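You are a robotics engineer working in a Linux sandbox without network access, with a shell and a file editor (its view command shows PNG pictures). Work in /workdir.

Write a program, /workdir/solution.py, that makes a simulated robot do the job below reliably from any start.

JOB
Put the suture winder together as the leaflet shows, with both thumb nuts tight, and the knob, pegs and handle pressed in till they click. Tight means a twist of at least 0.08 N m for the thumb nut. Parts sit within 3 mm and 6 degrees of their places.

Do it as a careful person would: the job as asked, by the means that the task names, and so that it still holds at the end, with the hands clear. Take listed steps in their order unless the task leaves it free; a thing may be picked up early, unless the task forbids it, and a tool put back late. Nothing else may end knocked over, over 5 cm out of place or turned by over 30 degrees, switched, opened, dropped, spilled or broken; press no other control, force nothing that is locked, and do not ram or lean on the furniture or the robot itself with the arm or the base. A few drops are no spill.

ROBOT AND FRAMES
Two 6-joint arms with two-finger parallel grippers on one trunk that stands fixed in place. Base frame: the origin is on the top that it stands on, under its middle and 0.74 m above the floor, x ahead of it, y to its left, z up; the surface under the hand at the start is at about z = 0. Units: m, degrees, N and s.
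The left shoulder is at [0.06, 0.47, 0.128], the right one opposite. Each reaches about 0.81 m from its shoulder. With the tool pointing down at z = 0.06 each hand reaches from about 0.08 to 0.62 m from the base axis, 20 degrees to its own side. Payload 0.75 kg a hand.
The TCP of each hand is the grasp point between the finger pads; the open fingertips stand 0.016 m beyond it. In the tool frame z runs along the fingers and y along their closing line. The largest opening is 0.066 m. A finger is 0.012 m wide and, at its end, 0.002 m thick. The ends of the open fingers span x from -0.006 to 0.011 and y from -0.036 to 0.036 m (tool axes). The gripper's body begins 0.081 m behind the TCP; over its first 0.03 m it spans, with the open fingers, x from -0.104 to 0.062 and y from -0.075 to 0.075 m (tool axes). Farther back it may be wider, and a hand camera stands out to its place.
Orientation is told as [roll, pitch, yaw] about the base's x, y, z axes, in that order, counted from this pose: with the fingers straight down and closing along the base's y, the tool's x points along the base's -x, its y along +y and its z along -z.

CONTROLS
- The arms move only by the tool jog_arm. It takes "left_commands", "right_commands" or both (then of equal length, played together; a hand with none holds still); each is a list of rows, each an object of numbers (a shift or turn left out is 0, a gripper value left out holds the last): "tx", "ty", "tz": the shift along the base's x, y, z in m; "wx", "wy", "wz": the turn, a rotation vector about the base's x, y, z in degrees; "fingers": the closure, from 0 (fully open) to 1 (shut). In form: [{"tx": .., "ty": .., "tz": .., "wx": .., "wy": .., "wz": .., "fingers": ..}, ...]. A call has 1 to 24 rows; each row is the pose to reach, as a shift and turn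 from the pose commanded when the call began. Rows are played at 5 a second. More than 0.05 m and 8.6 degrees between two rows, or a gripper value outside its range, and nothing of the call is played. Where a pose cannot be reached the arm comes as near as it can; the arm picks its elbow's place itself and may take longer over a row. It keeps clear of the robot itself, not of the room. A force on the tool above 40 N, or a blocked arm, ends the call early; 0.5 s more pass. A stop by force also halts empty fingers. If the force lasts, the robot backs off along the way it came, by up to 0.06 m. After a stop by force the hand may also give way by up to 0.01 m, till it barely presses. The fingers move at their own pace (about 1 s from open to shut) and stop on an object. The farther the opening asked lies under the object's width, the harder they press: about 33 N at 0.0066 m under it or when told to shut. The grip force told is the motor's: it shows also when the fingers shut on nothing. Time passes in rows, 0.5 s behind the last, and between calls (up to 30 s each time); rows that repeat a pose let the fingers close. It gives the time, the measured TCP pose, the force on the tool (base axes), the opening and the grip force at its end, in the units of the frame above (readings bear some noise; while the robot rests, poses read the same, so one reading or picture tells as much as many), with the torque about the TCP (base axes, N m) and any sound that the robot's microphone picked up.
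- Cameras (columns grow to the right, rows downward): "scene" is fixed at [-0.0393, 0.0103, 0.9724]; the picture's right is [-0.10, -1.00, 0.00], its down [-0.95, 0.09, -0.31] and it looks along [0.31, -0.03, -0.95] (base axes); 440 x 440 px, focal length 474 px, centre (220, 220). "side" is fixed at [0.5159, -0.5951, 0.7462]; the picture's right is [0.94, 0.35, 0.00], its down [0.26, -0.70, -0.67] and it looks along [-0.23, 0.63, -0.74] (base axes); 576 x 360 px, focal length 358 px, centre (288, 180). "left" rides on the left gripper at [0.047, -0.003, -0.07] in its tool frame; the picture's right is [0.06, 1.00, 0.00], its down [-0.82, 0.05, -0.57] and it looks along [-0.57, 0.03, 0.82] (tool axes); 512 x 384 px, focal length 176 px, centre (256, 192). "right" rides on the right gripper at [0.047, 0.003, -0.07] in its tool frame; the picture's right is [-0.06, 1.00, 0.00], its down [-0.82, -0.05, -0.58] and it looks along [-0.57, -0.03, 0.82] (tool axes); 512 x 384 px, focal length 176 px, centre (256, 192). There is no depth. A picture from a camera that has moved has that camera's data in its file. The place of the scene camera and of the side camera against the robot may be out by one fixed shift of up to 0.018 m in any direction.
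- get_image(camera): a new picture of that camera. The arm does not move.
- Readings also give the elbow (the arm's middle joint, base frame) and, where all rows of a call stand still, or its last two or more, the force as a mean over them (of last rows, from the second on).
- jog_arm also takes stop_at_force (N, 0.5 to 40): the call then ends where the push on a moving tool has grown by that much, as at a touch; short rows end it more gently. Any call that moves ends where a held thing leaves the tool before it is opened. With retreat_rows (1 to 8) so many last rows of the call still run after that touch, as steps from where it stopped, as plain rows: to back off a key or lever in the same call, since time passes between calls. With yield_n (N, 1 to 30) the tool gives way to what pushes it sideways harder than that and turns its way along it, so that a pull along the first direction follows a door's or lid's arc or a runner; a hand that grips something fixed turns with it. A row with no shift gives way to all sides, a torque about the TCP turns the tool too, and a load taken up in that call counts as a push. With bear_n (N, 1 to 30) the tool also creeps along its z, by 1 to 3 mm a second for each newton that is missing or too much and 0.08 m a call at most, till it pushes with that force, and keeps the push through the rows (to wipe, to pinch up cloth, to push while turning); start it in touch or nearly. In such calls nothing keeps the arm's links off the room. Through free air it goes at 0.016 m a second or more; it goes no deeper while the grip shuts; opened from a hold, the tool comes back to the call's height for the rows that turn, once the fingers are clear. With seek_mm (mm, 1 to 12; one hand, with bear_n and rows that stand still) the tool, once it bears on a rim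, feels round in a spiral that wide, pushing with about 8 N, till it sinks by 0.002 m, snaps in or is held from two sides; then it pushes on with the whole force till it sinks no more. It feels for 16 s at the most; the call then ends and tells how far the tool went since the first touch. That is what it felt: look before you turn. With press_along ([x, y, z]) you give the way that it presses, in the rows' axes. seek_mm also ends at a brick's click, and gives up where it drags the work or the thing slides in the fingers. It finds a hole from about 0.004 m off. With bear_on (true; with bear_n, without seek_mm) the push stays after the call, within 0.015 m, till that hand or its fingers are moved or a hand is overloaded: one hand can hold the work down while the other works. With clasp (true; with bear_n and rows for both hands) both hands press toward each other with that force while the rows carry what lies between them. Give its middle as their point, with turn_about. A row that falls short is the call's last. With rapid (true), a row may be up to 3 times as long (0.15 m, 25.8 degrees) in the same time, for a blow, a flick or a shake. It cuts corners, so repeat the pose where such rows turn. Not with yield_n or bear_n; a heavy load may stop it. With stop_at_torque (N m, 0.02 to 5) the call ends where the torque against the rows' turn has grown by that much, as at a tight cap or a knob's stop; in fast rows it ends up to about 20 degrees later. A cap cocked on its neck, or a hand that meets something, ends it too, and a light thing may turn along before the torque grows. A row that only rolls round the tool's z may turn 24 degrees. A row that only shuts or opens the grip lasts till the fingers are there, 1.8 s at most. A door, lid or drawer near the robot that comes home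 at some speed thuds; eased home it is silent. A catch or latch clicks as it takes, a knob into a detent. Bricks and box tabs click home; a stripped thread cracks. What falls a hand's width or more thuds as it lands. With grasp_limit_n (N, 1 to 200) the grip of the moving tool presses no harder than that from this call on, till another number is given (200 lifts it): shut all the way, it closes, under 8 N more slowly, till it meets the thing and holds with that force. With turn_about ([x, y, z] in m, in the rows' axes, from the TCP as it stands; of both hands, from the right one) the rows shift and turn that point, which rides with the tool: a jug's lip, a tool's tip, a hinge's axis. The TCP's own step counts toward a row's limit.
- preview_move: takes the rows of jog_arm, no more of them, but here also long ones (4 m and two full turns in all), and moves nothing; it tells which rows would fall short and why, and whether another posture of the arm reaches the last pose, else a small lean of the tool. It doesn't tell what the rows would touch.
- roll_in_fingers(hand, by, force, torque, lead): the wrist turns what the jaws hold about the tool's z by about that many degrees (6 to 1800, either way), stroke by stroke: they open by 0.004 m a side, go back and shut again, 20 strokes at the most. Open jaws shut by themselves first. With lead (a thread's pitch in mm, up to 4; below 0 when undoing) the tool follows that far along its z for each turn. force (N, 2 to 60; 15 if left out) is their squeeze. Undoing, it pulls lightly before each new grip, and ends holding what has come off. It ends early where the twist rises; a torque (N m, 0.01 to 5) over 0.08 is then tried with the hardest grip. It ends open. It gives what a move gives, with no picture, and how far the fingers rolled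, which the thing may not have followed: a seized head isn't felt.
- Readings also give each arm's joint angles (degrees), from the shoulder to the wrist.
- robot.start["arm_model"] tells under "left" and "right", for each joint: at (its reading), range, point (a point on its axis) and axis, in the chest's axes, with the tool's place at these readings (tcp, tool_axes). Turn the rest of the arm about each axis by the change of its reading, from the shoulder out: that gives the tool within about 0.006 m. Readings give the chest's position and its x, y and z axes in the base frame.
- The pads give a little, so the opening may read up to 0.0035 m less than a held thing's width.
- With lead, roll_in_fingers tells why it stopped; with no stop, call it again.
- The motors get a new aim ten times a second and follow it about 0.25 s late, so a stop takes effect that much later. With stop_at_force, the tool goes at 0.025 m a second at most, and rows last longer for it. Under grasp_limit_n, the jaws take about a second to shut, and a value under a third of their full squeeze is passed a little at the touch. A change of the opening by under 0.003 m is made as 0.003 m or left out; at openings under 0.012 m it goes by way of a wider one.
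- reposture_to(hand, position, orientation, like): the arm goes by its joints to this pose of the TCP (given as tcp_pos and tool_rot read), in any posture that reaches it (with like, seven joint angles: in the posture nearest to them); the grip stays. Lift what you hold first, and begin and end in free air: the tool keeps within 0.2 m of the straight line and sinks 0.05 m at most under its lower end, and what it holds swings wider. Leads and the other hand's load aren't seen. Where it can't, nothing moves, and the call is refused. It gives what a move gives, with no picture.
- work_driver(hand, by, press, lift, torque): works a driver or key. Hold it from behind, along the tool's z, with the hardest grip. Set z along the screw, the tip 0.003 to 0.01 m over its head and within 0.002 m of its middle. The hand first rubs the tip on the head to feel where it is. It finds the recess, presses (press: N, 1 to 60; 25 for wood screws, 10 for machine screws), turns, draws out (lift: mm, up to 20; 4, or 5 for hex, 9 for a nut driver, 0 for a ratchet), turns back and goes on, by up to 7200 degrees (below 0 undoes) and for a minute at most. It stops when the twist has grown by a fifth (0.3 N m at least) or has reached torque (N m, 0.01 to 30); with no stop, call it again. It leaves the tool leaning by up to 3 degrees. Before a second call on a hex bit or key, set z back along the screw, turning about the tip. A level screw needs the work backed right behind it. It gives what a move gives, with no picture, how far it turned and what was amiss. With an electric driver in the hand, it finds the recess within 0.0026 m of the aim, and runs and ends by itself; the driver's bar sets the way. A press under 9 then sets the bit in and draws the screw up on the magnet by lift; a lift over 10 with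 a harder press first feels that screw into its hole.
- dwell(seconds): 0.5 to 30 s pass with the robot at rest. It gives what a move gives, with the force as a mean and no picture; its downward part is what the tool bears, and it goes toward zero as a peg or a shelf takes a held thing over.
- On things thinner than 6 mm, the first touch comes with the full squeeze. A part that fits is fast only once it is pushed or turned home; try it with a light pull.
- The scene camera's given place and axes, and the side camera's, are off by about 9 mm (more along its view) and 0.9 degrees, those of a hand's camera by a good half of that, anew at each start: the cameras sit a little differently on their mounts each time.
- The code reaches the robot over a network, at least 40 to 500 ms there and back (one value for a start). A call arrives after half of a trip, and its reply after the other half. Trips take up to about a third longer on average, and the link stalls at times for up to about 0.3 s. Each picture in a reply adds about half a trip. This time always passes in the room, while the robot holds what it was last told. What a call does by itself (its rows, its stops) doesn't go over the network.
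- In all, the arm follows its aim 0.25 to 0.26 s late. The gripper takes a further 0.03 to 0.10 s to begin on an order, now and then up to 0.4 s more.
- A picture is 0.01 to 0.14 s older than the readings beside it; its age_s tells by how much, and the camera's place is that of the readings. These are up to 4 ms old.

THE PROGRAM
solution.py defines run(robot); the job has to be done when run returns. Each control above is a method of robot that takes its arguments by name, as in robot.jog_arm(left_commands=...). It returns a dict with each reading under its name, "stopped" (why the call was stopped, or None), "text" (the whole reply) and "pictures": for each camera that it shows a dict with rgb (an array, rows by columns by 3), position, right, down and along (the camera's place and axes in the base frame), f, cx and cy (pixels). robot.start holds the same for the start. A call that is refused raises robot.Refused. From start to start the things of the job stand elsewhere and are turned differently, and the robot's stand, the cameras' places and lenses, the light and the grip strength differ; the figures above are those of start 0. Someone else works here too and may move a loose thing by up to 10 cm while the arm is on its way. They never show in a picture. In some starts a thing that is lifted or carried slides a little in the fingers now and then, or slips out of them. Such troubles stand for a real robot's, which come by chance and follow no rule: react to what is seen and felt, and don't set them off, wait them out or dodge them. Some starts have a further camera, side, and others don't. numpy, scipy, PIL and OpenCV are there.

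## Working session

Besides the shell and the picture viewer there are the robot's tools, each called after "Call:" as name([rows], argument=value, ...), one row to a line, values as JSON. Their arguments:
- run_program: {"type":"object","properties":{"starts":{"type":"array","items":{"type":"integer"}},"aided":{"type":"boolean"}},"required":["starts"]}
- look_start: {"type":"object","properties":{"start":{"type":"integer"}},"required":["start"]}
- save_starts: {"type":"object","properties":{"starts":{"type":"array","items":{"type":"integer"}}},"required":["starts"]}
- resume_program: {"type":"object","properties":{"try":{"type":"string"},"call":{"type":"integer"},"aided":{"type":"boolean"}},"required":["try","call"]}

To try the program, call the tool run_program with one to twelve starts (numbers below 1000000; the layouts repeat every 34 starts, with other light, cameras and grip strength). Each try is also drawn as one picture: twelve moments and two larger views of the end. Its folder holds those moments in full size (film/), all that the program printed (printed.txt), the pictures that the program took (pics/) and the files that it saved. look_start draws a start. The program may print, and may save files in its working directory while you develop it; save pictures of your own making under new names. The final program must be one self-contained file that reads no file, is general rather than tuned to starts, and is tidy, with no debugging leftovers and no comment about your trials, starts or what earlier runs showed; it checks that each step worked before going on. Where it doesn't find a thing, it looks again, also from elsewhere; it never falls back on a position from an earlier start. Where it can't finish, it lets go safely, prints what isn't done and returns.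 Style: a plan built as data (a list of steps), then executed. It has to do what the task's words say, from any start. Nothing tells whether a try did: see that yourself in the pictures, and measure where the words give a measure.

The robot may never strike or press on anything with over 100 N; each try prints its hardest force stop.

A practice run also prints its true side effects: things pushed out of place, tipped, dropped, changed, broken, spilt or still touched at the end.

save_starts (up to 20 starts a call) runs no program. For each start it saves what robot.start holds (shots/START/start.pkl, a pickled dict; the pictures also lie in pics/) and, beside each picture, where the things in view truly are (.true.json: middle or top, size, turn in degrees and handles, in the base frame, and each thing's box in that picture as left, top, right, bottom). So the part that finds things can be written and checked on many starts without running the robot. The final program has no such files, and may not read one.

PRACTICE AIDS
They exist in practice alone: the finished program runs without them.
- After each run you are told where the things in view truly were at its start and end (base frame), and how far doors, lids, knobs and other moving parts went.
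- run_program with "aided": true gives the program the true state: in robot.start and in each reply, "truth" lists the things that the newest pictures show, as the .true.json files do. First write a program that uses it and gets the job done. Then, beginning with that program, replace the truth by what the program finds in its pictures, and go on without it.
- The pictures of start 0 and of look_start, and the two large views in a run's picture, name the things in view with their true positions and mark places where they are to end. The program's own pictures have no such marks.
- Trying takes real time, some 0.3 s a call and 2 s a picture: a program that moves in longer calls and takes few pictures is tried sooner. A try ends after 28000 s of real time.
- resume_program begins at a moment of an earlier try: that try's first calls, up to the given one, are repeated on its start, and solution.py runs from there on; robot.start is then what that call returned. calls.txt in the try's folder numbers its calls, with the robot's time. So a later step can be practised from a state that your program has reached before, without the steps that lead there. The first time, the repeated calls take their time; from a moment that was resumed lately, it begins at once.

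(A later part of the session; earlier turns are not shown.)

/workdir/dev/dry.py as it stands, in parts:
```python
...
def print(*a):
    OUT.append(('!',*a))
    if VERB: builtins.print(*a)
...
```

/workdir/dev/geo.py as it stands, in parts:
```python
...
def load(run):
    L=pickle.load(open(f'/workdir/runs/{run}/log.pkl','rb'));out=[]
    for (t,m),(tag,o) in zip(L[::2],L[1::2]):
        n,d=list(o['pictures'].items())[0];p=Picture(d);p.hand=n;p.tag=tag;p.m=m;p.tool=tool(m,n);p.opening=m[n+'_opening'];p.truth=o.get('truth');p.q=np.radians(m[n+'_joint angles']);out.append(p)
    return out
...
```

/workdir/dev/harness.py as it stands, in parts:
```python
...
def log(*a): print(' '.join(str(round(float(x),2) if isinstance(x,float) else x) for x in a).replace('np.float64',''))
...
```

```bash
cd /workdir && cat src/h2_find.py; cat src/d_parts.py | head -130
```

```text
# ---------------------------------------------------------------- finding things

def spins(step, full=360):
    return pose(rotation=rz(np.radians(np.arange(0, full, step))))


@dataclass
class Look:
    """A thing's most telling patch: its paint, radius and middle (mm); and the tilts at which the thing can rest,
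    the usual one first, each with the span of turns on the table that look different; and the turn after which
    it looks nearly the same."""
    paint: str
    size: float
    anchor: tuple
    tilts: dict
    twin: float = 360


LOOKS = {
    "base": Look("blue", 100, (0, 0, 14), {0: 360}, 180),
    "leaflet": Look("blue", 30, (80, -71, 44), {0: 360}),
    "rest": Look("wood", 85, (0, 0, 10), {0: 360}, 90),
    "block": Look("wood", 35, (0, 0, 14), {0: 180}),
    "reel": Look("black", 30, (0, 0, 10.5), {90: 180, 0: 1}),
    "axle": Look("black", 11, (0, 0, 61), {80.8: 360, 180: 1}),
    "knob": Look("red", 11, (0, 0, 9), {90: 360, 0: 1, 180: 1}, 180),
    "roller": Look("white", 12, (0, 0, 10), {0: 1, 90: 180}),
    "winding wheel": Look("white", 41, (0, 0, 10), {0: 1}),
    "crank wheel": Look("red", 36, (0, 0, 10), {0: 1}),
    "nut": Look("brass", 11, (0, 0, 6), {0: 1, 90: 180}),
    "peg": Look("steel", 10, (0, 0, 31), {90: 180}),
    "handle": Look("black", 11, (0, 0, 28), {90: 360}, 180),
}


@functools.cache
def resting(kind, tilt=None):
    """The pose in which a thing rests at a tilt, with its patch over the origin."""
    tilt = next(iter(LOOKS[kind].tilts)) if tilt is None else tilt
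    rotation = ry(tilt * DEG)
    lowest = (SHAPES[kind].skin(0.002)[0] @ rotation[2]).min() if tilt else 0
    return pose(-np.r_[(rotation @ LOOKS[kind].anchor)[:2] * MM, lowest], rotation)


NESTS = {
    "reel": ("rest", [at_mm(-10.5, 40, 54.5, ry(90 * DEG))]),
    "axle": ("rest", [at_mm(9, -50, 21.8, ry(-90 * DEG))]),
    "knob": ("rest", [at_mm(40.2, -48.8, 21.5, ry(90 * DEG))]),
    "peg": ("block", [at_mm(x, 0, 7) for x in BLOCK_HOLES]),
}
KEY_HOLES = {"winding wheel": np.array([(-PEG_CIRCLE, 0, 13), (PEG_CIRCLE, 0, 13)]) * MM,
             "crank wheel": np.array([(HANDLE_CIRCLE, 0, 13)]) * MM}


def likeness(hues, paint):
    """How likely hues are for a paint, with room for odd ones."""
    return (1 + misfit(hues, paint) / 6) ** -4.5 / PAINT_SPREAD.prod(1)[paint]


def alike(thing, frame, other):
    """Whether two poses have a thing at about the same spot with its axis the same way."""
    return frame[:3, 2] @ other[:3, 2] > 0.85 and norm(carry(frame - other, thing.shape.middle)) < 0.012


class Scan:
    """A picture set against all that is expected in it, to find what isn't."""

    def __init__(self, shot, bodies):
        self.shot, self.picture, self.eye = shot, shot.picture, shot.frame()
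        self.view, self.hues = inverse(self.eye), hue(shot.picture.smooth)
        pixels = np.mgrid[1:self.picture.size[1]:3, 1:self.picture.size[0]:3][::-1].transpose(1, 2, 0)
        self.rays = self.picture.rays(pixels)
        self.depth, self.paint = np.full(pixels.shape[:2], np.inf), np.full(pixels.shape[:2], PAINT["any"])
        self.expect(bodies)

    def expect(self, bodies):
        depth, paint = (found.reshape(self.depth.shape) for found in cast(bodies, self.rays.reshape(-1, 3)))
        self.paint, self.depth = np.where(depth < self.depth, paint, self.paint), np.minimum(depth, self.depth)

    def at(self, points, margin=0.004):
        """For points in the robot's axes: whether they can be seen, their hues, and the paint expected there."""
        seen = points @ self.view[:3, :3].T + self.view[:3, 3]
        pixels = self.picture.project(seen)
        column, row = np.moveaxis((pixels + 0.5).clip(0, self.picture.size - 1).astype(int), -1, 0)
        behind, depth = self.paint[row // 3, column // 3], self.depth[row // 3, column // 3]
        visible = (seen[..., 2] > 0.02) & self.picture.inside(pixels, 1) & (seen[..., 2] < depth + margin)
        return visible & (behind != PAINT["mask"]), self.hues[row, column], behind

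    def chances(self, points, paints, margin=0.004):
        """The chances that points show the paints, what is expected behind them, or something else; 0 if hidden."""
        visible, hues, behind = self.at(points, margin)
        chances = np.array([likeness(hues, paints), likeness(hues, behind) + 0.3 * likeness(hues, PAINT["table"]),
                            0.5 * likeness(hues, PAINT["any"])])
        return chances * (visible / chances.sum(0))

    def template(self, shape, frame):
        """Points on the face that a shape shows, their paints, and points just outside its outline."""
        local = self.view @ frame
        corners = self.picture.project(carry(local, shape.skin(shape.radius / 4)[0]))
        low, high = (corner.clip(-60, self.picture.size + 60) for corner in (corners.min(0), corners.max(0)))
        step = max(np.sqrt((high - low).prod() / 300), 0.8)
        pixels = np.stack(np.meshgrid(*(np.arange(a - 2.5 * step, b + 3 * step, step) for a, b in zip(low, high))), -1)
        rays = self.picture.rays(pixels)
        depth, paint = (a.reshape(rays.shape[:2]) for a in cast([(shape, local)], rays.reshape(-1, 3)))
        depth = np.minimum(depth, 9.0)
        near, far = (cv2.erode(depth, np.ones((size, size))) for size in (3, 5))
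        inside, halo = (depth < 9) & (paint != PAINT["mask"]), (far < 9) & (near == 9)
        return (carry(self.eye, rays[inside] * depth[inside, None]), paint[inside],
                carry(self.eye, rays[halo] * far[halo, None]))

    def agreement(self, template, moves, lonely):
        """How well a template, moved in each of some ways, agrees with the picture, and how much of it is seen.

        `lonely` is how much it counts that its surroundings look as expected.
        """
        points, paints, halo = template
        if len(points) < 6 or len(halo) < 6:
            return np.zeros((2, len(moves)))
        own, usual, odd = self.chances(carry(moves, points), paints).mean(-1)
        more, _, clutter = self.chances(carry(moves, halo), np.bincount(paints).argmax()).mean(-1)
        return np.array([own - lonely * (more + clutter), own + usual + odd])


class Finder:
    """Searches some pictures for things."""

    CELL = 0.005

    def __init__(self, world, shots, things):
        self.world, self.sought = world, list(things)
        self.scans = [Scan(shot, world.bodies(shot, things)) for shot in shots]
        self.grid = np.mgrid[tuple(slice(*span, self.CELL) for span in Obstacles.WALLS.T)].transpose(1, 2, 0)
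        self.heights = np.zeros(self.grid.shape[:2])
        self.usable = np.min([norm_of(self.grid - shoulder[:2]) for shoulder in SHOULDERS.values()], 0) < 0.75
        self.usable &= norm_of(self.grid) > 0.065
        for (x, y, _), (back, radius) in itertools.product(SHOULDERS.values(), ((0, 0.12), (0.13, 0.09))):
            self.usable &= norm_of(self.grid - (x - back, y)) > radius
        for thing in world.known():
            if thing not in things and not isinstance(thing.parent, Arm):
                self.pile(thing)

    def cells(self, points):
        return tuple(((points[..., :2] - self.grid[0, 0]) / self.CELL + 0.5).astype(int)
                     .clip(0, np.array(self.heights.shape) - 1).T)

    def pile(self, thing):
        if thing.kind == "leaflet":
            local = carry(inverse(thing.frame()), np.dstack([self.grid, 0 * self.heights]))
            self.usable &= (abs(local[..., :2]) > thing.shape.high[:2] + 0.01).any(-1)
        else:
            points = thing.points()
            np.maximum.at(self.heights, self.cells(points), points[:, 2])
            self.usable[self.cells(points)] &= thing.shape.radius > 0.04

    def seeds(self, kind, count):
        """Spots where the pictures agree on a patch of the thing's paint and size."""
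        look, votes = LOOKS[kind], np.zeros((2, *self.heights.shape))
        points = np.dstack([self.grid, self.heights + carry(resting(kind), np.array(look.anchor) * MM)[2]])
        for scan in self.scans:
            chances = scan.chances(points, PAINT[look.paint], 0.01)
            votes += np.array([chances[0], chances.sum(0)]) / norm_of(points - scan.eye[:3, 3]).clip(0.15)
        votes, size = self.usable * votes[0] / (votes[1] + 1), 0.5 * look.size * MM / self.CELL
        merit = cv2.GaussianBlur(votes, (0, 0), size) - cv2.GaussianBlur(votes, (0, 0), 2.2 * size)
        for _ in range(count):
            best = np.unravel_index(merit.argmax(), merit.shape)
            if merit[best] < 0.015:
                return
            merit[norm_of(self.grid - self.grid[best]) < 2 * look.size * MM] = 0
            yield np.r_[self.grid[best], self.heights[best]]

    def views(self, shape, frame, count):
        """The scans that show the most of a shape."""
        points = carry(frame, shape.skin(shape.radius / 2)[0])
        merits = [scan.at(points)[0].mean() ** 2 / (norm(points.mean(0) - scan.eye[:3, 3]) + 0.1)
                  for scan in self.scans]
        return [self.scans[k] for k in np.argsort(merits)[::-1][:count] if merits[k] > 0.1]

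    def climb(self, kind, frame, scans, reach, swing, lonely=1.0):
        """Shifts and turns a pose on the table to where it agrees best with the scans; gives its score too."""
        templates = [scan.template(SHAPES[kind], frame) for scan in scans]
        middle = pose(carry(frame, np.array(LOOKS[kind].anchor) * MM))
        steps = np.array(list(itertools.product((0, -1, 1), (0, -1, 1), (0, -1, 1) if swing else (0,))))
        move, lonely = np.zeros(3), lonely * np.interp(SHAPES[kind].radius, (0.06, 0.12, 0.25), (1.5, 0.8, 0.2))
        for scale in (0.6, 0.4, 0.25, 0.12):
            tries = move + scale * steps * [reach, reach, swing]
            moves = middle @ pose(tries * [1, 1, 0], rz(tries[:, 2])) @ inverse(middle)
            total, seen = sum(scan.agreement(template, moves, lonely) for scan, template in zip(scans, templates))
            scores = total / (0.7 * seen + 0.3 * len(scans))
            move, score, best = tries[scores.argmax()], scores.max(), moves[scores.argmax()]
        return score, best @ frame

    def tried(self, kind, frames, lonely=1.0):
        """Scores of poses as they are, give or take a little."""
        return [self.climb(kind, frame, scans, 0.005, 0, lonely) for frame in frames
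                if (scans := self.views(SHAPES[kind], frame, 4))]

    def anywhere(self, kind, count, views):
        """Up to `count` scored poses in which a thing may lie about, sifted by so many views."""
        look, shape, rough, found = LOOKS[kind], SHAPES[kind], [], []
        scale = np.repeat([min(shape.radius, 0.08), 0.8], 3)
        for spot in self.seeds(kind, 2 * views):
            for order, (tilt, span) in enumerate(look.tilts.items()):
                for frame in pose(spot) @ spins(30, span) @ resting(kind, tilt):
                    scans, swing = self.views(shape, frame, 4), (span > 1) * 15 * DEG
                    if scans:
                        score, frame = self.climb(kind, frame, scans[:views], 0.7 * look.size * MM, swing)
                        rough.append((score - 0.1 * bool(order), 0.1 * bool(order), frame, scans, swing))
        for _, handicap, frame, scans, swing in sorted(rough, key=lambda entry: -entry[0]):
            if len(found) < count and all(norm(difference(frame, other) / scale) > 0.7 for _, other in found):
                for share in (1, 0.4):
                    score, frame = self.climb(kind, frame, scans, 0.4 * share * look.size * MM, share * swing)
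                found.append((score - handicap, frame))
        return [(score, frame) for score, frame in found
                if shape.radius > 0.04 or self.usable[self.cells(carry(frame, shape.middle))]]

    def merit(self, thing, score, frame):
        """Adds to a pose's score how well its edges fit, and how well the parts that nest in the thing do."""
        scans, doubt = self.views(thing.shape, frame, 3), spread_of(2 + thing.shape.radius / MM / 20, 3)
        fits = [fit(scan.picture, thing.shape, scan.view @ frame, doubt, self.world.bodies(scan.shot, self.sought))
                for scan in scans]
        guests = {other.kind for other in self.sought if NESTS.get(other.kind, ("",))[0] == thing.name}
        nested = [score for kind in guests for score, _ in self.tried(kind, frame @ np.array(NESTS[kind][1]), 0)]
        extent = 1 if thing.kind in GRIPS else min(sum(found.points for found in fits) * MM / thing.shape.radius, 1)
        return score + extent * np.mean([found.plain_share for found in fits] or 0) + 0.3 * sum(nested)

    def keyed(self, thing, frame, scans):
        """The wheel turned so that its holes lie on the dark spots."""
        frames, darkness = frame @ spins(3), 0
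        for scan in scans:
            visible, hues, _ = scan.at(carry(frames, KEY_HOLES[thing.kind]))
            if visible.any():
                contrast = (np.median(hues[visible, 0]) - hues[..., 0]) * visible
                darkness = darkness + contrast.sum(1) / norm(frame[:3, 3] - scan.eye[:3, 3])
        return frames[np.argmax(sum(np.roll(darkness, k) for k in range(-2, 3)))]

    def choose(self, thing, places, trusted):
        """The best pose for a thing, at one of some likely places or else anywhere; None if none will do.

        Where it matches a trusted pose, that tells which end of it is which. A spot where the hand has more than
        once come away empty counts for less.
        """
        look, enough = LOOKS[thing.kind], 0.65 if thing.kind == "peg" else 0.8 if thing.kind in GRIPS else 1.1
        taken = [other.middle() for other in self.world.known()
                 if other.kind == thing.kind and other not in self.sought]

        def rated(scored, bonus=0.0):
            return [(self.merit(thing, score, frame) + bonus - 0.6 * max(thing.letdowns_at(frame) - 1, 0), frame)
                    for score, frame in scored if score > -0.3
                    and all(norm((carry(frame, thing.shape.middle) - spot)[:2]) > 0.016 for spot in taken)]

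        found = rated(self.tried(thing.kind, places), 0.3)
        for plenty, count, views in ((0.75 if thing.kind == "peg" else 1.75, 4, 2), (enough + 0.1, 12, 4)):
            if max([merit for merit, _ in found], default=0) < plenty:
                found += rated(self.anywhere(thing.kind, count, views), -0.35 * (thing.kind == "peg"))
        log("find", thing.name, len(self.scans), str([(round(float(score), 2), (carry(f, thing.shape.middle) / MM).round().astype(int).tolist()) for score, f in sorted(found, key=lambda e: -e[0])[:3]]).replace(" ", ""))
        merit, frame = max(found, key=lambda entry: entry[0], default=(0, None))
        if merit < enough:
            return None
        if look.twin < 360 and carry(frame, thing.shape.middle)[2] < thing.shape.radius + 0.002:
            pivot = pose(carry(frame, np.array(look.anchor) * MM))
            found = rated(self.tried(thing.kind, pivot @ spins(look.twin) @ inverse(pivot) @ frame))
            log("  twins", [round(float(m), 2) for m, _ in found])
            frame = max(found, key=lambda entry: entry[0] + 0.6 * any(alike(thing, entry[1], at) for at in trusted),
                        default=(0, frame))[1]
        return frame

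    def find(self, thing, places=()):
        """Looks for a thing, first where it was, at the given places and in its nests; believes it if it is there."""
        host, nests = NESTS.get(thing.kind, ("base", []))
        host = self.world.things[host]
        nests = [host.frame() @ nest for nest in nests if host.known]
        places = list(places) + nests
        frame = self.choose(thing, [thing.frame()] * thing.known + places, [thing.frame()] * thing.ends_known + places)
        if frame is None:
            return False
        self.sought.remove(thing)
        scans = self.views(thing.shape, frame, 4)
        slack = 2 + thing.shape.radius / MM / 20
        nest = next((nest for nest in nests if norm(carry(nest - frame, thing.shape.middle)) < 0.01), None)
        if nest is not None and thing.kind == "peg":
            frame, slack = nest, 0.7
        thing.put(None if nest is None else host, frame, spread_of((slack, slack, 0.3), (0.1, 0.1, 4)))
        self.refine(thing, scans)
        if thing.kind in KEY_HOLES:
            thing.put(None, self.keyed(thing, thing.frame(), scans), spread_of((1, 1, 0.3), (0.1, 0.1, 4)))
            self.refine(thing, scans[:2])
        self.pile(thing)
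        for scan in self.scans:
            scan.expect([(thing.shape, scan.view @ thing.frame())])
        return True

    def refine(self, thing, scans):
        for scan in scans:
            self.world.measure(scan.shot, thing)

    def calibrate(self):
        """Learns the arms' errors and the cameras' mounts from how the base looks in each picture."""
        world, base = self.world, self.world.things["base"]
        scans, guesses = self.views(base.shape, base.frame(), len(self.scans)), []
        for scan in scans:
            frame = base.frame()
            for reach, swing in ((0.06, 10 * DEG), (0.02, 4 * DEG)):
                _, frame = self.climb("base", frame, [scan], reach, swing)
            guesses.append(scan.view @ frame)
        for _ in range(2):
            for arm in world.arms.values():
                arm.forget()
            base.put(None, base.frame(), spread_of((30, 30, 0.1), (0.05, 0.05, 5)))
            for scan in self.scans:
                world.measure_fingers(scan.shot)
            seen = set()
            for k, shot in enumerate(scan.shot for scan in scans):
                found = world.outline_fit(shot, base, shot.frame() @ guesses[k])
                good = world.believe(shot, base, found, 0.6)
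                guesses[k] = found.frame if good else inverse(shot.frame()) @ base.frame()
                seen |= {shot.arm} if good else set()
        return seen


# ---------------------------------------------------------------- what the things look like (mm)

PLATE_TOP = 14.2
STUDS = ((30.3, -35.1), (92.85, 11.75))
POST = (-88.0, -58.3)
CHEEKS = (-88.0, 25.0, 67.0)
CHEEK_FACE = 18.6
BLOCK_HOLES = (-45.0, 0.0, 45.0)
PEG_CIRCLE, HANDLE_CIRCLE = 29.0, 26.0


def base_solids():
    x, y, z = CHEEKS
    solids = box("blue", (-145, 145), (-82.5, 82.5), (0, PLATE_TOP), 3)
    solids += box("white", (-35.1, 55.5), (49.9, 66.2), (PLATE_TOP, PLATE_TOP + 0.2))
    for stud in STUDS:
        solids += lathe("brass", [(9, PLATE_TOP), (9, 18)], (*stud, 0))
        solids += lathe("steel", [(3.95, 18), (3.95, 45.6), (3, 45.6), (3, 56.7), (2, 57.7)], (*stud, 0))
    solids += lathe("navy", [(7, PLATE_TOP), (7, 52)], (*POST, 0)) + disc("white", 7, (*POST, 52))
    solids += lathe("steel", [(2.9, 52), (2.9, 77), (1.9, 78)], (*POST, 0))
    for side in (-1, 1):
        faces = (x + side * 12.45, x + side * CHEEK_FACE)
        solids += hull("navy", [(face, y + end * half, height) for face in faces for end in (-1, 1)
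                                for half, height in ((20, PLATE_TOP), (20, 70), (11, 80))])
        solids += disc("navy hole", 4.4, (faces[0], y, z), -side * EX)
        solids += disc("navy hole", 4.4, (faces[1], y, z), side * EX)
        solids += box("black", (x - 12.45, x + 12.45), sorted((y + side * 25.5, y + side * 32.8)), (PLATE_TOP, 23.2))
    return solids


def rest_solids():
    solids = box("wood", (-85, 85), (-85, 85), (0, 9.8), 1.5) + box("wood", (-3, 1), (-62.5, -37.5), (9.8, 18))
    for side in (-1, 1):
        solids += box("wood", sorted((side * 12.8, side * 20.2)), (0, 80), (9.8, 33.8))
        for xs, y, top in (((-61, -43), -50, 17.2), ((40, 57), -49.5, 15)):
            solids += box("wood", xs, sorted((y + side * 10.8, y + side * 14.9)), (9.8, top))
    return solids


def block_solids():
    corners = [(sx * x, sy * y, z) for x, y in ((67.5, 17), (66.6, 19.1), (64.5, 20))
               for sx in (-1, 1) for sy in (-1, 1) for z in (0, 18)]
    return hull("wood", corners) + [solid for x in BLOCK_HOLES for solid in disc("wood hole", 4.3, (x, 0, 18))]


def leaflet_solids():
    """A tent card with three dark pictures; the rest of its print is masked."""
    def patch(paint, corners, proud):
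        return hull(paint, [(x, 0.578 * z - 97 - proud + y, z) for x, z in corners for y in (0, 1)])

    def oblong(xs, zs):
        return list(itertools.product(xs, zs))

    return (patch("paper", oblong((-210, 210), (2, 265)), 0)
            + hull("mask", [(x, y, z) for x in (-205, 205) for y, z in ((-85, 0), (96, 0), (58, 258))])
            + patch("mask", oblong((-202, 202), (80, 261)), 0.3) + patch("mask", oblong((-135, -60), (28, 80)), 0.9)
            + patch("blue", [(-195, 187), (-180, 206), (-103, 193), (-112, 171)], 0.6)
            + patch("blue", [(-163, 37), (-138, 60), (-37, 43), (-54, 19)], 0.6)
            + patch("blue", oblong((41, 162), (15, 73)), 0.6) + patch("mask", oblong((95, 158), (17, 64)), 0.9))


def reel_solids():
    solids = lathe("yellow", [(38.6, 3), (38.6, 18)])
    for side in (-1, 1):
        middle, axis = np.array([0, 0, 10.5]), side * EZ
        solids += lathe("black", [(43.6, 7.5), (44.4, 8.3), (44.4, 9.65), (43.6, 10.45)], middle, axis)
        solids += disc("print", 38.4, middle + 10.45 * axis, axis) + disc("mask", 13, middle + 10.48 * axis, axis)
    return solids


def bored(paint, radius, height):
    return disc(paint, radius, (0, 0, height)) + disc(paint, radius, (0, 0, 0), -EZ)


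def wheel_solids(paint, rim, holes, hole_radius):
    """A disc with the given profile of its rim, a hub, and holes."""
    solids = lathe(paint, rim + [(12.8, 13), (12.8, 27), (12, 28)]) + bored(paint + " hole", 4.1, 28)
    return solids + [solid for x in holes for solid in disc(paint + " hole", hole_radius, (x, 0, 13))]


# A part's z is its axis: it goes into its place with the end at z = 0 first.
SHAPES = {name: Shape(solids) for name, solids in {
    "table": box("table", (-800, 1000), (-900, 900), (-10, 0)),
    "base": base_solids(),
    "rest": rest_solids(),
    "block": block_solids(),
    "leaflet": leaflet_solids(),
    "reel": reel_solids(),
    "axle": (lathe("steel", [(1.5, 0), (3.9, 3), (3.9, 53)])
             + lathe("black", [(11.3, 53), (12, 53.7), (12, 68.3), (11.3, 69)])),
    "knob": lathe("red", [(11.3, 0), (12, 0.7), (12, 15.7), (9.7, 18)]) + disc("red hole", 4.2, (0, 0, 0), -EZ),
    "roller": (lathe("gloss", [(11.5, 0), (12, 0.5), (12, 6.5), (10, 10), (12, 13.5), (12, 19.3)])
               + lathe("white", [(12, 19.3), (12, 19.5), (11.5, 20)]) + bored("white hole", 3.25, 20)),
    "winding wheel": wheel_solids("white", [(40, 0), (41, 1), (41, 12), (40, 13)], (-PEG_CIRCLE, PEG_CIRCLE), 3.75),
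    "crank wheel": (wheel_solids("red", [(35, 0), (35.9, 1), (35.9, 2.5), (35, 2.5), (35, 10.5), (35.9, 10.5),
                                         (35.9, 12), (35, 13)], (HANDLE_CIRCLE,), 3.25)
                    + lathe("black", [(35.6, 2.5), (35.6, 10.5)])),
    "nut": lathe("brass", [(10.2, 0), (11, 0.8), (11, 11.2), (10.2, 12)]) + bored("any", 3.1, 12),
    "peg": lathe("steel", [(2.9, 0), (3.5, 0.6), (3.5, 61.4), (2.9, 62)]),
    "handle": (lathe("steel", [(2.4, 0), (3, 0.6), (3, 11.5)])
               + lathe("black", [(5.8, 11.5), (7.6, 16), (7.6, 42.3), (5.9, 44)])),
}.items()}


# ---------------------------------------------------------------- the gripper (tool axes)

FULL_OPENING = 0.066
FINGERTIP = np.array([3.0, 0, 16.0]) * MM


def finger_solids(side, opening=0.0):
    """One finger: its sharp end, and a mask for the rest."""
    tip = [(x, y, 16) for x in (-1.9, 8) for y in (0.16, 1.95)]
    waist = [(x, y, -25.9) for x in (-16.9, 16.4) for y in (4.25, 20.3)]
    root = [(x, y, -24) for x in (-17.5, 17) for y in (3, 21)]
    root += [(x, y, z) for x, z in ((-32, -60), (28.5, -42), (30.5, -72)) for y in (6, 26)]
    return [solid for paint, points in (("finger", tip + waist), ("mask", root))
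            for solid in hull(paint, np.add(points, (0, opening / 2 / MM, 0)) * (1, side, 1))]


@functools.lru_cache(64)
def fingers_at(opening):
    return Shape(finger_solids(1, opening) + finger_solids(-1, opening))
```

```bash
cd /workdir && ls runs | tr '\n' ' ' | cut -c1-2500; echo; cat runs/034_start42/printed.txt | cut -c1-200; for d in runs/03[0-4]_*; do [ -f $d/printed.txt ] && grep -H "Mishap\|Giving" $d/printed.txt | cut -c1-160; done | head -50
```

```text
002_start1 004_start0 005_start0 006_start24 007_start24 008_start24 009_start17 009_start24 010_start24 011_start10 011_start12 011_start15 011_start2 011_start22 011_start26 011_start5 011_start9 012_start2 013_start2 014_start2 015_start2 016_start2 017_start2 018_start2 019_start2 020_start3 021_start3 022_start3 023_start3 024_start3 025_start3 026_start3 028_start0 028_start12 028_start2 029_start1 029_start10 029_start14 029_start4 029_start5 029_start9 030_start0 030_start11 030_start14 030_start15 030_start17 030_start23 030_start26 030_start4 030_start5 030_start6 030_start7 030_start9 031_start10 031_start13 031_start16 031_start18 031_start19 031_start20 031_start21 031_start22 031_start24 031_start25 031_start27 031_start8 032_start28 032_start29 032_start30 032_start31 032_start32 032_start33 032_start34 032_start35 032_start36 032_start37 032_start41 032_start46 033_start29 033_start34 033_start35 033_start38 033_start39 033_start40 033_start41 033_start42 033_start43 033_start52 033_start55 033_start60 034_start42 034_start44 034_start45 034_start47 034_start48 034_start49 034_start50 034_start51 034_start53 034_start54 034_start56 034_start57 035_start1 035_start2 035_start3 035_start4 035_start42 035_start6 036_start1 036_start2 036_start3 036_start42 036_start7 036_start8 037_start1 037_start2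 037_start3 037_start42 037_start7 037_start8 

Done: mount the reel.
Done: mount the axle.
Done: mount the knob.
Done: mount the roller.
Done: mount the winding wheel.
Done: mount the crank wheel.
Done: mount the first nut.
Done: tighten the first nut.
Done: mount the second nut.
Done: tighten the second nut.
Done: mount the handle.
Done: mount the first peg.
Mishap with the second peg: the second peg doesn't click.
Mishap with the second peg: the second peg doesn't click.
Mishap with the second peg: there is no place to put the second peg down.
Mishap with the second peg: the second peg doesn't click.
Mishap with the second peg: there is no place to put the second peg down.
Mishap with the second peg: the second peg doesn't click.
Mishap with the second peg: there is no place to put the second peg down.
Giving up: the second peg won't go into its place.
Not done: mount the second peg.
The right hand isn't clear: there is no place to put the second peg down.
runs/030_start0/printed.txt:Mishap with the knob: the knob doesn't click.
runs/030_start0/printed.txt:Mishap with the first peg: no hand can take the first peg where it lies.
runs/030_start0/printed.txt:Mishap with the first peg: no hand can take the first peg where it lies.
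runs/030_start0/printed.txt:Mishap with the first peg: no hand can take the first peg where it lies.
runs/030_start0/printed.txt:Mishap with the first peg: no hand can take the first peg where it lies.
runs/030_start0/printed.txt:Giving (dev goes on): the first peg won't go into its place
runs/030_start11/printed.txt:Mishap with the winding wheel: the winding wheel isn't where it was seen.
runs/030_start14/printed.txt:Mishap with the second nut: the second nut isn't where it was seen.
runs/030_start15/printed.txt:Mishap with the roller: the roller sticks.
runs/030_start17/printed.txt:Mishap with the second nut: the fingers didn't shut squarely on the second nut.
runs/030_start23/printed.txt:Mishap with the second nut: the second nut isn't where it was seen.
runs/030_start26/printed.txt:Mishap with the first nut: the first nut isn't where it was seen.
runs/030_start26/printed.txt:Mishap with the first peg: no hand can take the first peg where it lies.
runs/030_start26/printed.txt:Mishap with the first peg: no hand can take the first peg where it lies.
runs/030_start26/printed.txt:Mishap with the first peg: no hand can take the first peg where it lies.
runs/030_start26/printed.txt:Mishap with the first peg: no hand can take the first peg where it lies.
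runs/030_start26/printed.txt:Giving (dev goes on): the first peg won't go into its place
runs/030_start7/printed.txt:Mishap with the first nut: the fingers didn't shut squarely on the first nut.
runs/030_start7/printed.txt:Mishap with the handle: no hand can take the handle where it lies.
runs/030_start7/printed.txt:Mishap with the handle: no hand can take the handle where it lies.
runs/030_start7/printed.txt:Mishap with the handle: no hand can take the handle where it lies.
runs/030_start7/printed.txt:Mishap with the handle: no hand can take the handle where it lies.
runs/030_start7/printed.txt:Giving (dev goes on): the handle won't go into its place
runs/031_start16/printed.txt:Mishap with the winding wheel: the winding wheel isn't where it was seen.
runs/031_start18/printed.txt:Mishap with the second nut: the second nut isn't where it was seen.
runs/031_start18/printed.txt:Mishap with the second peg: the second peg isn't where it was seen.
runs/031_start18/printed.txt:Mishap with the second peg: the second peg isn't where it was seen.
runs/031_start18/printed.txt:Mishap with the second peg: the second peg is nowhere to be seen.
runs/031_start18/printed.txt:Mishap with the second peg: the second peg isn't where it was seen.
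runs/031_start18/printed.txt:Mishap with the second peg: the second peg isn't where it was seen.
runs/031_start18/printed.txt:Giving (dev goes on): the second peg won't go into its place
runs/031_start19/printed.txt:Mishap with the second nut: the fingers slid off the second nut.
runs/031_start19/printed.txt:Mishap with the second peg: no hand can take the second peg where it lies.
runs/031_start19/printed.txt:Mishap with the second peg: no hand can take the second peg where it lies.
runs/031_start20/printed.txt:Mishap with the knob: the fingers didn't shut squarely on the knob.
runs/031_start21/printed.txt:Mishap with the knob: the knob doesn't click.
runs/031_start21/printed.txt:Mishap with the first nut: the first nut isn't where it was seen.
runs/031_start21/printed.txt:Mishap with the first nut: the first nut isn't where it was seen.
runs/031_start21/printed.txt:Mishap with the first nut: the first nut is nowhere to be seen.
runs/031_start21/printed.txt:Mishap with the first nut: the first nut isn't where it was seen.
runs/031_start21/printed.txt:Mishap with the first nut: the first nut isn't where it was seen.
runs/031_start21/printed.txt:Giving (dev goes on): the first nut won't go into its place
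runs/031_start21/printed.txt:Mishap with the first nut: the fingers didn't shut squarely on the first nut.
runs/031_start21/printed.txt:Mishap with the first nut: the first nut is nowhere to be seen.
runs/031_start21/printed.txt:Mishap with the first nut: the first nut isn't where it was seen.
runs/031_start21/printed.txt:Mishap with the first nut: the first nut isn't where it was seen.
runs/031_start21/printed.txt:Mishap with the first nut: the first nut isn't where it was seen.
runs/031_start21/printed.txt:Mishap with the first nut: the first nut is nowhere to be seen.
runs/031_start21/printed.txt:Mishap with the first nut: the first nut won't go into its place.
runs/031_start21/printed.txt:Mishap with the first nut: the first nut isn't where it was seen.
```

```bash
cd /workdir && cat src/i_grip.py | sed -n 1,141p; grep -n "==.*\(peg\|handle\)\|feed\|press\|seek\|fault\|Mishap\|in hand" runs/037_start42/dev.txt | cut -c1-150 | tail -80
```

```text
# ---------------------------------------------------------------- choosing how to hold a part

@dataclass(eq=False)
class Grip:
    """A part's pose in the tool's axes, and its width between the fingers."""
    hold: np.ndarray
    width: float


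def grips(height, width, slants, depth=None, step=360):
    """Grips over a part's diameter, with its axis slanted against the fingers.

    The middles of the fingertips stand at `height` on the axis, or beside it so that they reach `depth` past it.
    """
    found = []
    for slant in sorted({sign * slant * DEG for slant in slants for sign in (-1, 1)}):
        beside = 0 if depth is None else np.sign(slant) * (depth - 5 * abs(np.cos(slant)))
        hold = pose(FINGERTIP, ry(slant) @ TOOL_DOWN) @ at_mm(-beside, 0, -height)
        found += [Grip(hold @ spin, width * MM) for spin in spins(step)]
    return found


def end_grips(length, depth):
    """Grips from end to end of a part, with the fingertips `depth` past its axis."""
    return [Grip(at_mm(3, 0, 16 - depth, rx(side * 90 * DEG)) @ at_mm(0, 0, -length / 2), length * MM)
            for side in (-1, 1)]


# Grips for fitting a part, and further ones that only do for moving it to where it can be taken anew.
GRIPS = {
    "reel": end_grips(21, -27),
    "axle": grips(61.5, 24, (40, 50, 60, 70), depth=3) + grips(63.5, 24, (80, 90), depth=3),
    "knob": grips(8.5, 24, (40, 50, 60, 70, 85), depth=4.5),
    "roller": grips(4, 24, (0, 15)) + grips(5.5, 24, (30, 45)),
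    "winding wheel": grips(18, 26, (0, 15, 30), step=20),
    "crank wheel": grips(18, 26, (0, 15, 30), step=20),
    "nut": grips(4.5, 22, (0, 15, 30, 45)),
    "peg": grips(18, 7, (0, 15), depth=5) + grips(24, 7, (30, 45), depth=5) + grips(36, 7, (45, 55), depth=2.5),
    "handle": grips(26, 16, (45, 52, 60, 85), depth=5.5) + grips(33, 16, (45, 52, 60), depth=5.5),
}
SPARE_GRIPS = {
    "reel": end_grips(21, -34),
    "axle": grips(61, 24, (0, 20, 105, 120, 135), depth=2.5) + grips(40, 7.8, (60, 75, 90, 105, 120), depth=2.5),
    "knob": grips(8.5, 24, (0, 20, 100, 120, 140, 160, 180), depth=3) + end_grips(18, 1),
    "roller": grips(10, 24, range(0, 181, 20), depth=5) + end_grips(20, -5),
    "winding wheel": grips(21, 26, (20, 45), depth=2, step=20),
    "crank wheel": grips(21, 26, (20, 45), depth=2, step=20),
    "nut": grips(6, 22, range(0, 181, 20), depth=4) + end_grips(12, -4),
    "peg": [grip for height in (12, 31, 50) for grip in grips(height, 7, range(50, 131, 20), depth=2.3)],
    "handle": grips(28, 16, range(45, 136, 15), depth=3) + end_grips(44, 3.5),
}
NUT_MIDDLE = np.array([0, 0, 11]) * MM
SCREWING = {tilt: Grip(pose(NUT_MIDDLE, ry(tilt * DEG) @ TOOL_DOWN) @ at_mm(0, 0, -7.5), 22 * MM)
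            for tilt in range(-16, 17, 4)}
TURNS = {kind: spins({"winding wheel": 180, "crank wheel": 360}.get(kind, 10)) for kind in GRIPS}


def strain(postures, tools):
    """How awkward postures are: the tool far from upright, or joints near their limits."""
    near = np.exp(-np.minimum(postures - LOWEST, HIGHEST - postures).clip(0) / (10 * DEG)) @ [1, 1, 2, 1, 1, 0.5]
    return np.arccos(-tools[..., 2, 2].clip(-1, 1)) ** 2 + near + 0.1 * abs(postures[..., 3])


@dataclass(eq=False)
class Stance:
    """An arm's way to hold a part at a site; `away` leads from there to where the hand hovers."""
    arm: Arm
    grip: Grip
    tool: np.ndarray
    away: np.ndarray
    opening: float
    cost: float

    def hover(self):
        return backward(self.arm.hand, shifted(self.tool, self.away))


NO_STANCE = Stance(None, None, None, None, 0.0, np.inf)


class Site:
    """Where a part is to be taken or left, with the obstacles for each arm that may do it.

    The open fingers need `slack` on each side. `away` leads to where the hand hovers: a shift, or a distance back
    along the fingers.
    """

    def __init__(self, kind, frame, obstacles, slack, away):
        self.kind, self.frame, self.obstacles, self.slack, self.away = kind, frame, obstacles, slack, away
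        self.choices, self.best = functools.cache(self.choices), functools.cache(self.best)

    def raised(self, height):
        return Site(self.kind, shifted(self.frame, height * EZ), self.obstacles, self.slack, self.away)

    def choices(self, arm, grip):
        """Tool poses, ways out, postures and costs for each turn round the part's axis, whatever is in the way."""
        tools = self.frame @ TURNS[self.kind] @ inverse(grip.hold)
        aways = -self.away * tools[:, :3, 2] if np.isscalar(self.away) else np.tile(self.away, (len(tools), 1))
        postures = backward(arm.hand, shifted(tools[:, None], aways[:, None] * np.c_[[0, 0.3, 0.65, 1]]))
        usable = (leeway(postures).min(1) > 2 * DEG) & (abs(np.diff(postures, axis=1)).max((1, 2)) < 0.6)
        return tools, aways, postures, np.where(usable, strain(postures, tools[:, None]).mean(1), np.inf)

    def bound(self, arm, grip):
        return self.choices(arm, grip)[3].min()

    def best(self, arm, grip):
        tools, aways, postures, costs = self.choices(arm, grip)
        opening = min(grip.width + 2 * self.slack, FULL_OPENING)
        balls, obstacles, best = hand_balls(opening), self.obstacles[arm], NO_STANCE
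        for k in np.argsort(costs):
            if costs[k] + 0.1 >= best.cost:
                break
            middles, radii = arm_balls(arm.hand, postures[k], balls)
            fingers = radii < 0.011
            far = obstacles.gaps(middles[:, ~fingers], radii[~fingers]).min()
            if far < 3 * MM:
                continue
            shut = carry(tools[k], hand_balls(grip.width)[fingers[:len(balls)], :3])
            near = obstacles.gaps(np.stack([shut, *middles[:2, fingers]]), radii[fingers]).min()
            cost = costs[k] + 1.5 * np.exp(-near / (2 * MM)) + 3 * np.exp(-far / (5 * MM))
            if near > 0.3 * MM and cost < best.cost:
                best = Stance(arm, grip, tools[k], aways[k], opening, cost)
        return best

    def stances(self, grips):
        """The best stance for each arm and grip that has one, the cheapest first."""
        found = (self.best(arm, grip) for arm in self.obstacles for grip in grips)
        return sorted((stance for stance in found if stance is not NO_STANCE), key=lambda stance: stance.cost)

    def match(self, stances, worst=np.inf):
        """The easiest carry between here and one of some stances elsewhere: its cost and its two stances."""
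        best = (np.inf, None, None)
        for there in stances:
            choice = (there.arm, there.grip)
            if there.cost < worst and there.arm in self.obstacles and there.cost + self.bound(*choice) < worst:
                if there.cost + self.best(*choice).cost < worst:
                    worst = there.cost + self.best(*choice).cost
                    best = (worst, self.best(*choice), there)
        return best
208:   in hand ((0.22), (0.29)) [-0.09  0.   -1.09  0.    0.    0.  ] ['block']
209:   in hand ((0.28), (0.28)) [-0.09  0.   -1.09  0.    0.    0.  ] ['base', 'block']
210:   in hand ((0.25), (0.26)) [-0.09  0.   -1.09  0.    0.    0.  ] ['base', 'block']
211:   feed short 9.1 off 2.6 F [ 6.  8. 14.] op 5.6 
212:   feed short 9.2 off 2.6 F [-1. -0. 12.] op 5.6 
213:   feed short 9.2 off 2.5 F [ 5.  7. 16.] op 5.6 
214:   feed short 9.1 off 2.6 F [ 7.  9. 17.] op 5.6 
215:   feed short 9.1 off 2.6 F [ 4.  8. 17.] op 5.6 
216:   in hand ((0.25), (0.29)) [-0.09  0.   -1.09  0.    0.    0.  ] ['base', 'block']
217:   seek  it sank and bears a 1 short 4.3 off 6.7 F [-5. -7. -4.] op 5.6 
218:   in hand ((0.38), (0.46)) [-0.09  0.   -1.09  0.    0.    0.  ] ['base', 'block']
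219:   feed short 3.0 off 8.3 F [ 0. -1. 12.] op 5.6 
220:fault deep second peg
221:   seek  1 short 4.2 off 11.7 F [-5. -7. -3.] op 5.6 
222:Mishap with the second peg: the second peg doesn't click.
224:   in hand ((0.18), (0.16)) [-0.05  0.03 -3.59 -0.   -0.    0.  ] ['base', 'block']
225:   in hand ((0.14), (0.18)) [-0.05  0.03 -3.59 -0.   -0.    0.  ] ['base', 'block']
226:   feed short 5.5 off 0.6 F [2. 2. 4.] op 5.6 
227:   feed short 3.5 off 0.7 F [ 2.  5. 14.] op 5.6 
228:   feed short 3.6 off 0.8 F [ 0.  1. 13.] op 5.6 
229:   press 4 1 short 3.6 off 0.8 F [ 2.  2. 13.] op 5.6 
230:   press 8 1 short 3.6 off 1.0 F [-3. -5. 11.] op 5.6 
231:   press 12 1 short 3.6 off 0.9 F [ 0.  1. 15.] op 5.6 
232:   press 16 1 short 3.2 off 0.9 F [-2. -2. 12.] op 5.6 
233:   seek  1 short 2.7 off 5.3 F [-5. -7. -3.] op 5.6 
234:Mishap with the second peg: the second peg doesn't click.
236:   in hand ((0.26), (0.4)) [-0.05  0.03 -3.59 -0.   -0.    0.  ] ['base', 'block']
237:   in hand ((0.26), (0.24)) [-0.05  0.03 -3.59 -0.   -0.    0.  ] ['base', 'block']
238:   feed short 7.1 off 0.6 F [1. 1. 4.] op 5.6 
239:   feed short 3.1 off 0.4 F [1. 2. 4.] op 5.6 
240:   feed short 1.5 off 0.5 F [ 0.  2. 10.] op 5.6 
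241:   feed short 1.4 off 0.6 F [ 5.  6. 13.] op 5.6 
242:   press 4 1 short 1.4 off 0.7 F [-0. -1. 10.] op 5.6 
243:   press 8 1 short 1.4 off 0.9 F [ 4.  6. 17.] op 5.6 
244:   press 12 1 short 1.4 off 0.9 F [ 4.  4. 15.] op 5.6 
245:   press 16 1 short 1.3 off 0.9 F [ 5.  6. 17.] op 5.6 
246:   seek  it sank and bears a 1 short -5.0 off 6.5 F [-3. -3. -3.] op 5.6 
247:   press 4 1 short -5.0 off 6.8 F [ 0. -0.  9.] op 5.6 
248:   press 8 1 short -5.2 off 6.7 F [ 1.  1. 10.] op 5.6 
249:Mishap with the second peg: the second peg doesn't click.
254:Mishap with the second peg: the second peg isn't where it was seen.
262:   in hand ((0.33), (0.5)) [ 0.13  0.    1.57 -0.    0.   -0.  ] ['base']
263:   in hand ((0.23), (0.23)) [ 0.13  0.    1.57 -0.    0.   -0.  ] ['base', 'rest']
264:   in hand ((0.22), (0.25)) [ 0.13  0.    1.57 -0.    0.   -0.  ] ['base', 'rest']
265:   feed short 14.7 off 1.5 F [-2. -1. 13.] op 5.6 
266:   feed short 14.7 off 2.1 F [ 0.  3. 14.] op 5.6 
267:   feed short 14.6 off 2.1 F [ 0.  2. 15.] op 5.6 
268:   feed short 14.6 off 2.0 F [ 2.  5. 15.] op 5.6 
269:   in hand ((0.36), (0.34)) [ 0.13  0.    1.57 -0.    0.   -0.  ] ['base', 'rest']
270:   seek  it sank and bears a 1 short 7.0 off 6.3 F [-1. -2.  0.] op 5.6 
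271:   in hand ((0.46), (0.47)) [ 0.13  0.    1.57 -0.    0.   -0.  ] ['base', 'rest']
272:   feed short 6.9 off 9.0 F [-2. -2. 12.] op 5.6 
273:   feed short 6.9 off 9.4 F [ 2.  2. 15.] op 5.6 
274:   feed short 6.8 off 9.4 F [ 2.  3. 14.] op 5.6 
275:   feed short 6.7 off 9.3 F [ 2.  4. 15.] op 5.6 
276:   in hand ((0.37), (0.37)) [ 0.13  0.    1.57 -0.    0.   -0.  ] ['base', 'rest']
277:   seek  1 short 1.8 off 12.6 F [1. 3. 1.] op 5.6 
278:   in hand ((0.42), (0.49)) [ 0.13  0.    1.57 -0.    0.   -0.  ] ['base']
279:Mishap with the second peg: the second peg sticks.
281:   in hand ((0.35), (0.33)) [ 0.13  0.    1.57 -0.    0.   -0.  ] ['base', 'rest']
282:   in hand ((0.6), (0.62)) [-0.93  0.34  0.9  -0.26 -1.14 -0.68] ['base', 'rest']
283:   feed short 7.3 off 0.5 F [ 1. -1.  4.] op 5.6 
284:   feed short 1.8 off 0.5 F [-3. -7.  3.] op 5.6 
285:   feed short 1.4 off 2.4 F [-1.  3.  6.] op 5.6 
286:   press 4 1 short 1.3 off 2.4 F [ 1. -1.  9.] op 5.6 
287:   press 8 1 short 1.2 off 2.3 F [0. 0. 9.] op 5.6 
288:   press 12 1 short 1.2 off 2.8 F [ 2.  3. 12.] op 5.6 
289:   press 16 1 short 1.0 off 2.3 F [ 2.  4. 16.] op 5.6 
290:   seek  it sank and bears a 1 short -12.6 off 4.8 F [-0.  1. -0.] op 5.6 
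291:   press 4 1 short -13.3 off 4.4 F [2. 2. 7.] op 5.6 
292:Mishap with the second peg: the second peg doesn't click.
294:   in hand ((0.05), (0.17)) [-0.93  0.34  0.9  -0.26 -1.14 -0.69] ['base', 'rest']
295:   in hand ((0.11), (0.25)) [-0.94  0.34  0.9  -0.26 -1.14 -0.69] ['base', 'rest']
296:   feed short 5.4 off 0.7 F [-1. -1.  2.] op 5.6 
297:   feed short -0.0 off 0.7 F [0. 3. 4.] op 5.6 
298:   press 4 1 short -4.4 off 0.1 F [-1. -1.  5.] op 5.6 
299:   press 8 1 short -4.7 off 1.7 F [-1.  1. 12.] op 5.6 
300:   press 12 1 short -5.0 off 1.6 F [-1. -3. 13.] op 5.6 
301:   press 16 1 short -5.7 off 1.5 F [-1.  1. 18.] op 5.6 
302:Mishap with the second peg: the second peg slipped out of the right hand.
```

```bash
cd /workdir && cat dev/show.py | head -40; grep -n "^==" runs/037_start42/dev.txt; python3 - <<'E'
import pickle
L=pickle.load(open('/workdir/runs/037_start42/log.pkl','rb'))
for i,s in enumerate(L['shots']):
    if 'peg' in s[0]: print(i,s[0],s[1],s[5]['arms'][s[1]]['held'],end=' | ')
E
```

```text
# usage: show.py run 'tag:thing:half:index,...' -> tmp/a.png
exec(open('/workdir/dev/lib.py').read());exec(open('/workdir/dev/harness.py').read())
L=pickle.load(open(f'/workdir/runs/{sys.argv[1]}/log.pkl','rb'));ims=[];lab=[];S=L['shots']
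if len(sys.argv)<3: print([(i,e[0],e[1][0]) for i,e in enumerate(S)]);sys.exit()
for spec in sys.argv[2].split(','):
    i,name,half,*raw=spec.split(':');half=int(half);w,sh=old_shot(S[int(i)]);t=w.things[name];r=w.outline_fit(sh,t)
    c=sh.picture.project(carry(inverse(sh.frame()),t.middle())).astype(int).clip(half,[512-half,384-half]) if half<192 else np.array([256,192]);z=int(np.ceil(180/half))
    B=w.bodies(sh);im=draw(sh.picture,B,z,(c[0]-half,c[1]-half,c[0]+half,c[1]+half),[(SHAPES['table'],None)] if raw==['r'] else B if raw==['a'] else [(t.shape,inverse(sh.frame())@t.frame())])
    ims.append(cv2.resize(im,(360,360),interpolation=cv2.INTER_AREA));lab.append(f'{i} {name} '+(f'{r.share:.2f} {r.points}' if r else 'none'))
sheet(ims,'/workdir/tmp/a.png',min(4,len(ims)),lab)
23:== mount winding wheel call 55 shot 20 t 141 real 119
46:== mount crank wheel call 84 shot 28 t 182 real 142
68:== mount handle call 112 shot 36 t 218 real 165
107:== mount first peg call 172 shot 51 t 362 real 291
200:== mount second peg call 387 shot 108 t 849 real 626
51 first peg right None | 52 first peg right None | 53 first peg right None | 54 first peg right None | 55 first peg right None | 56 first peg right first peg | 57 first peg right first peg | 58 first peg right first peg | 59 first peg right first peg | 60 first peg right first peg | 61 first peg right first peg | 62 first peg right first peg | 63 first peg right first peg | 64 first peg right first peg | 65 first peg right first peg | 66 first peg right first peg | 67 first peg right first peg | 68 first peg right first peg | 69 first peg right first peg | 70 first peg right first peg | 71 first peg right first peg | 72 first peg right first peg | 73 first peg right first peg | 74 first peg right first peg | 75 first peg right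 None | 76 first peg right None | 77 first peg right None | 78 first peg right None | 79 first peg right None | 80 first peg right None | 81 first peg right None | 82 first peg right None | 83 first peg left None | 84 first peg left None | 85 first peg left None | 86 first peg left None | 87 first peg left None | 88 first peg right None | 89 first peg right None | 90 first peg right None | 91 first peg right None | 92 first peg right None | 93 first peg left None | 94 first peg left None | 95 first peg left None | 96 first peg left None | 97 first peg left None | 98 first peg right None | 99 first peg right None | 100 first peg right None | 101 first peg right None | 102 first peg right None | 103 first peg right None | 104 first peg right None | 105 first peg right None | 106 first peg left None | 107 first peg left None | 108 second peg right None | 109 second peg right None | 110 second peg right None | 111 second peg right None | 112 second peg right None | 113 second peg right second peg | 114 second peg right second peg | 115 second peg right second peg | 116 second peg right second peg | 117 second peg right second peg | 118 second peg right second peg | 119 second peg right second peg | 120 second peg right second peg | 121 second peg right second peg | 122 second peg right second peg | 123 second peg right second peg | 124 second peg right second peg | 125 second peg right second peg | 126 second peg right None | 127 second peg right None | 128 second peg right None | 129 second peg right None | 130 second peg right None | 131 second peg right None | 132 second peg right None | 133 second peg left None | 134 second peg right None | 135 second peg right None | 136 second peg right second peg | 137 second peg right second peg | 138 second peg right second peg | 139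 second peg right second peg | 140 second peg right second peg | 141 second peg right second peg | 142 second peg right second peg | 143 second peg right second peg | 144 second peg right second peg | 145 second peg right second peg | 146 second peg right second peg | 147 second peg right second peg | 148 second peg right second peg | 149 second peg right second peg | 150 second peg right second peg | 
```

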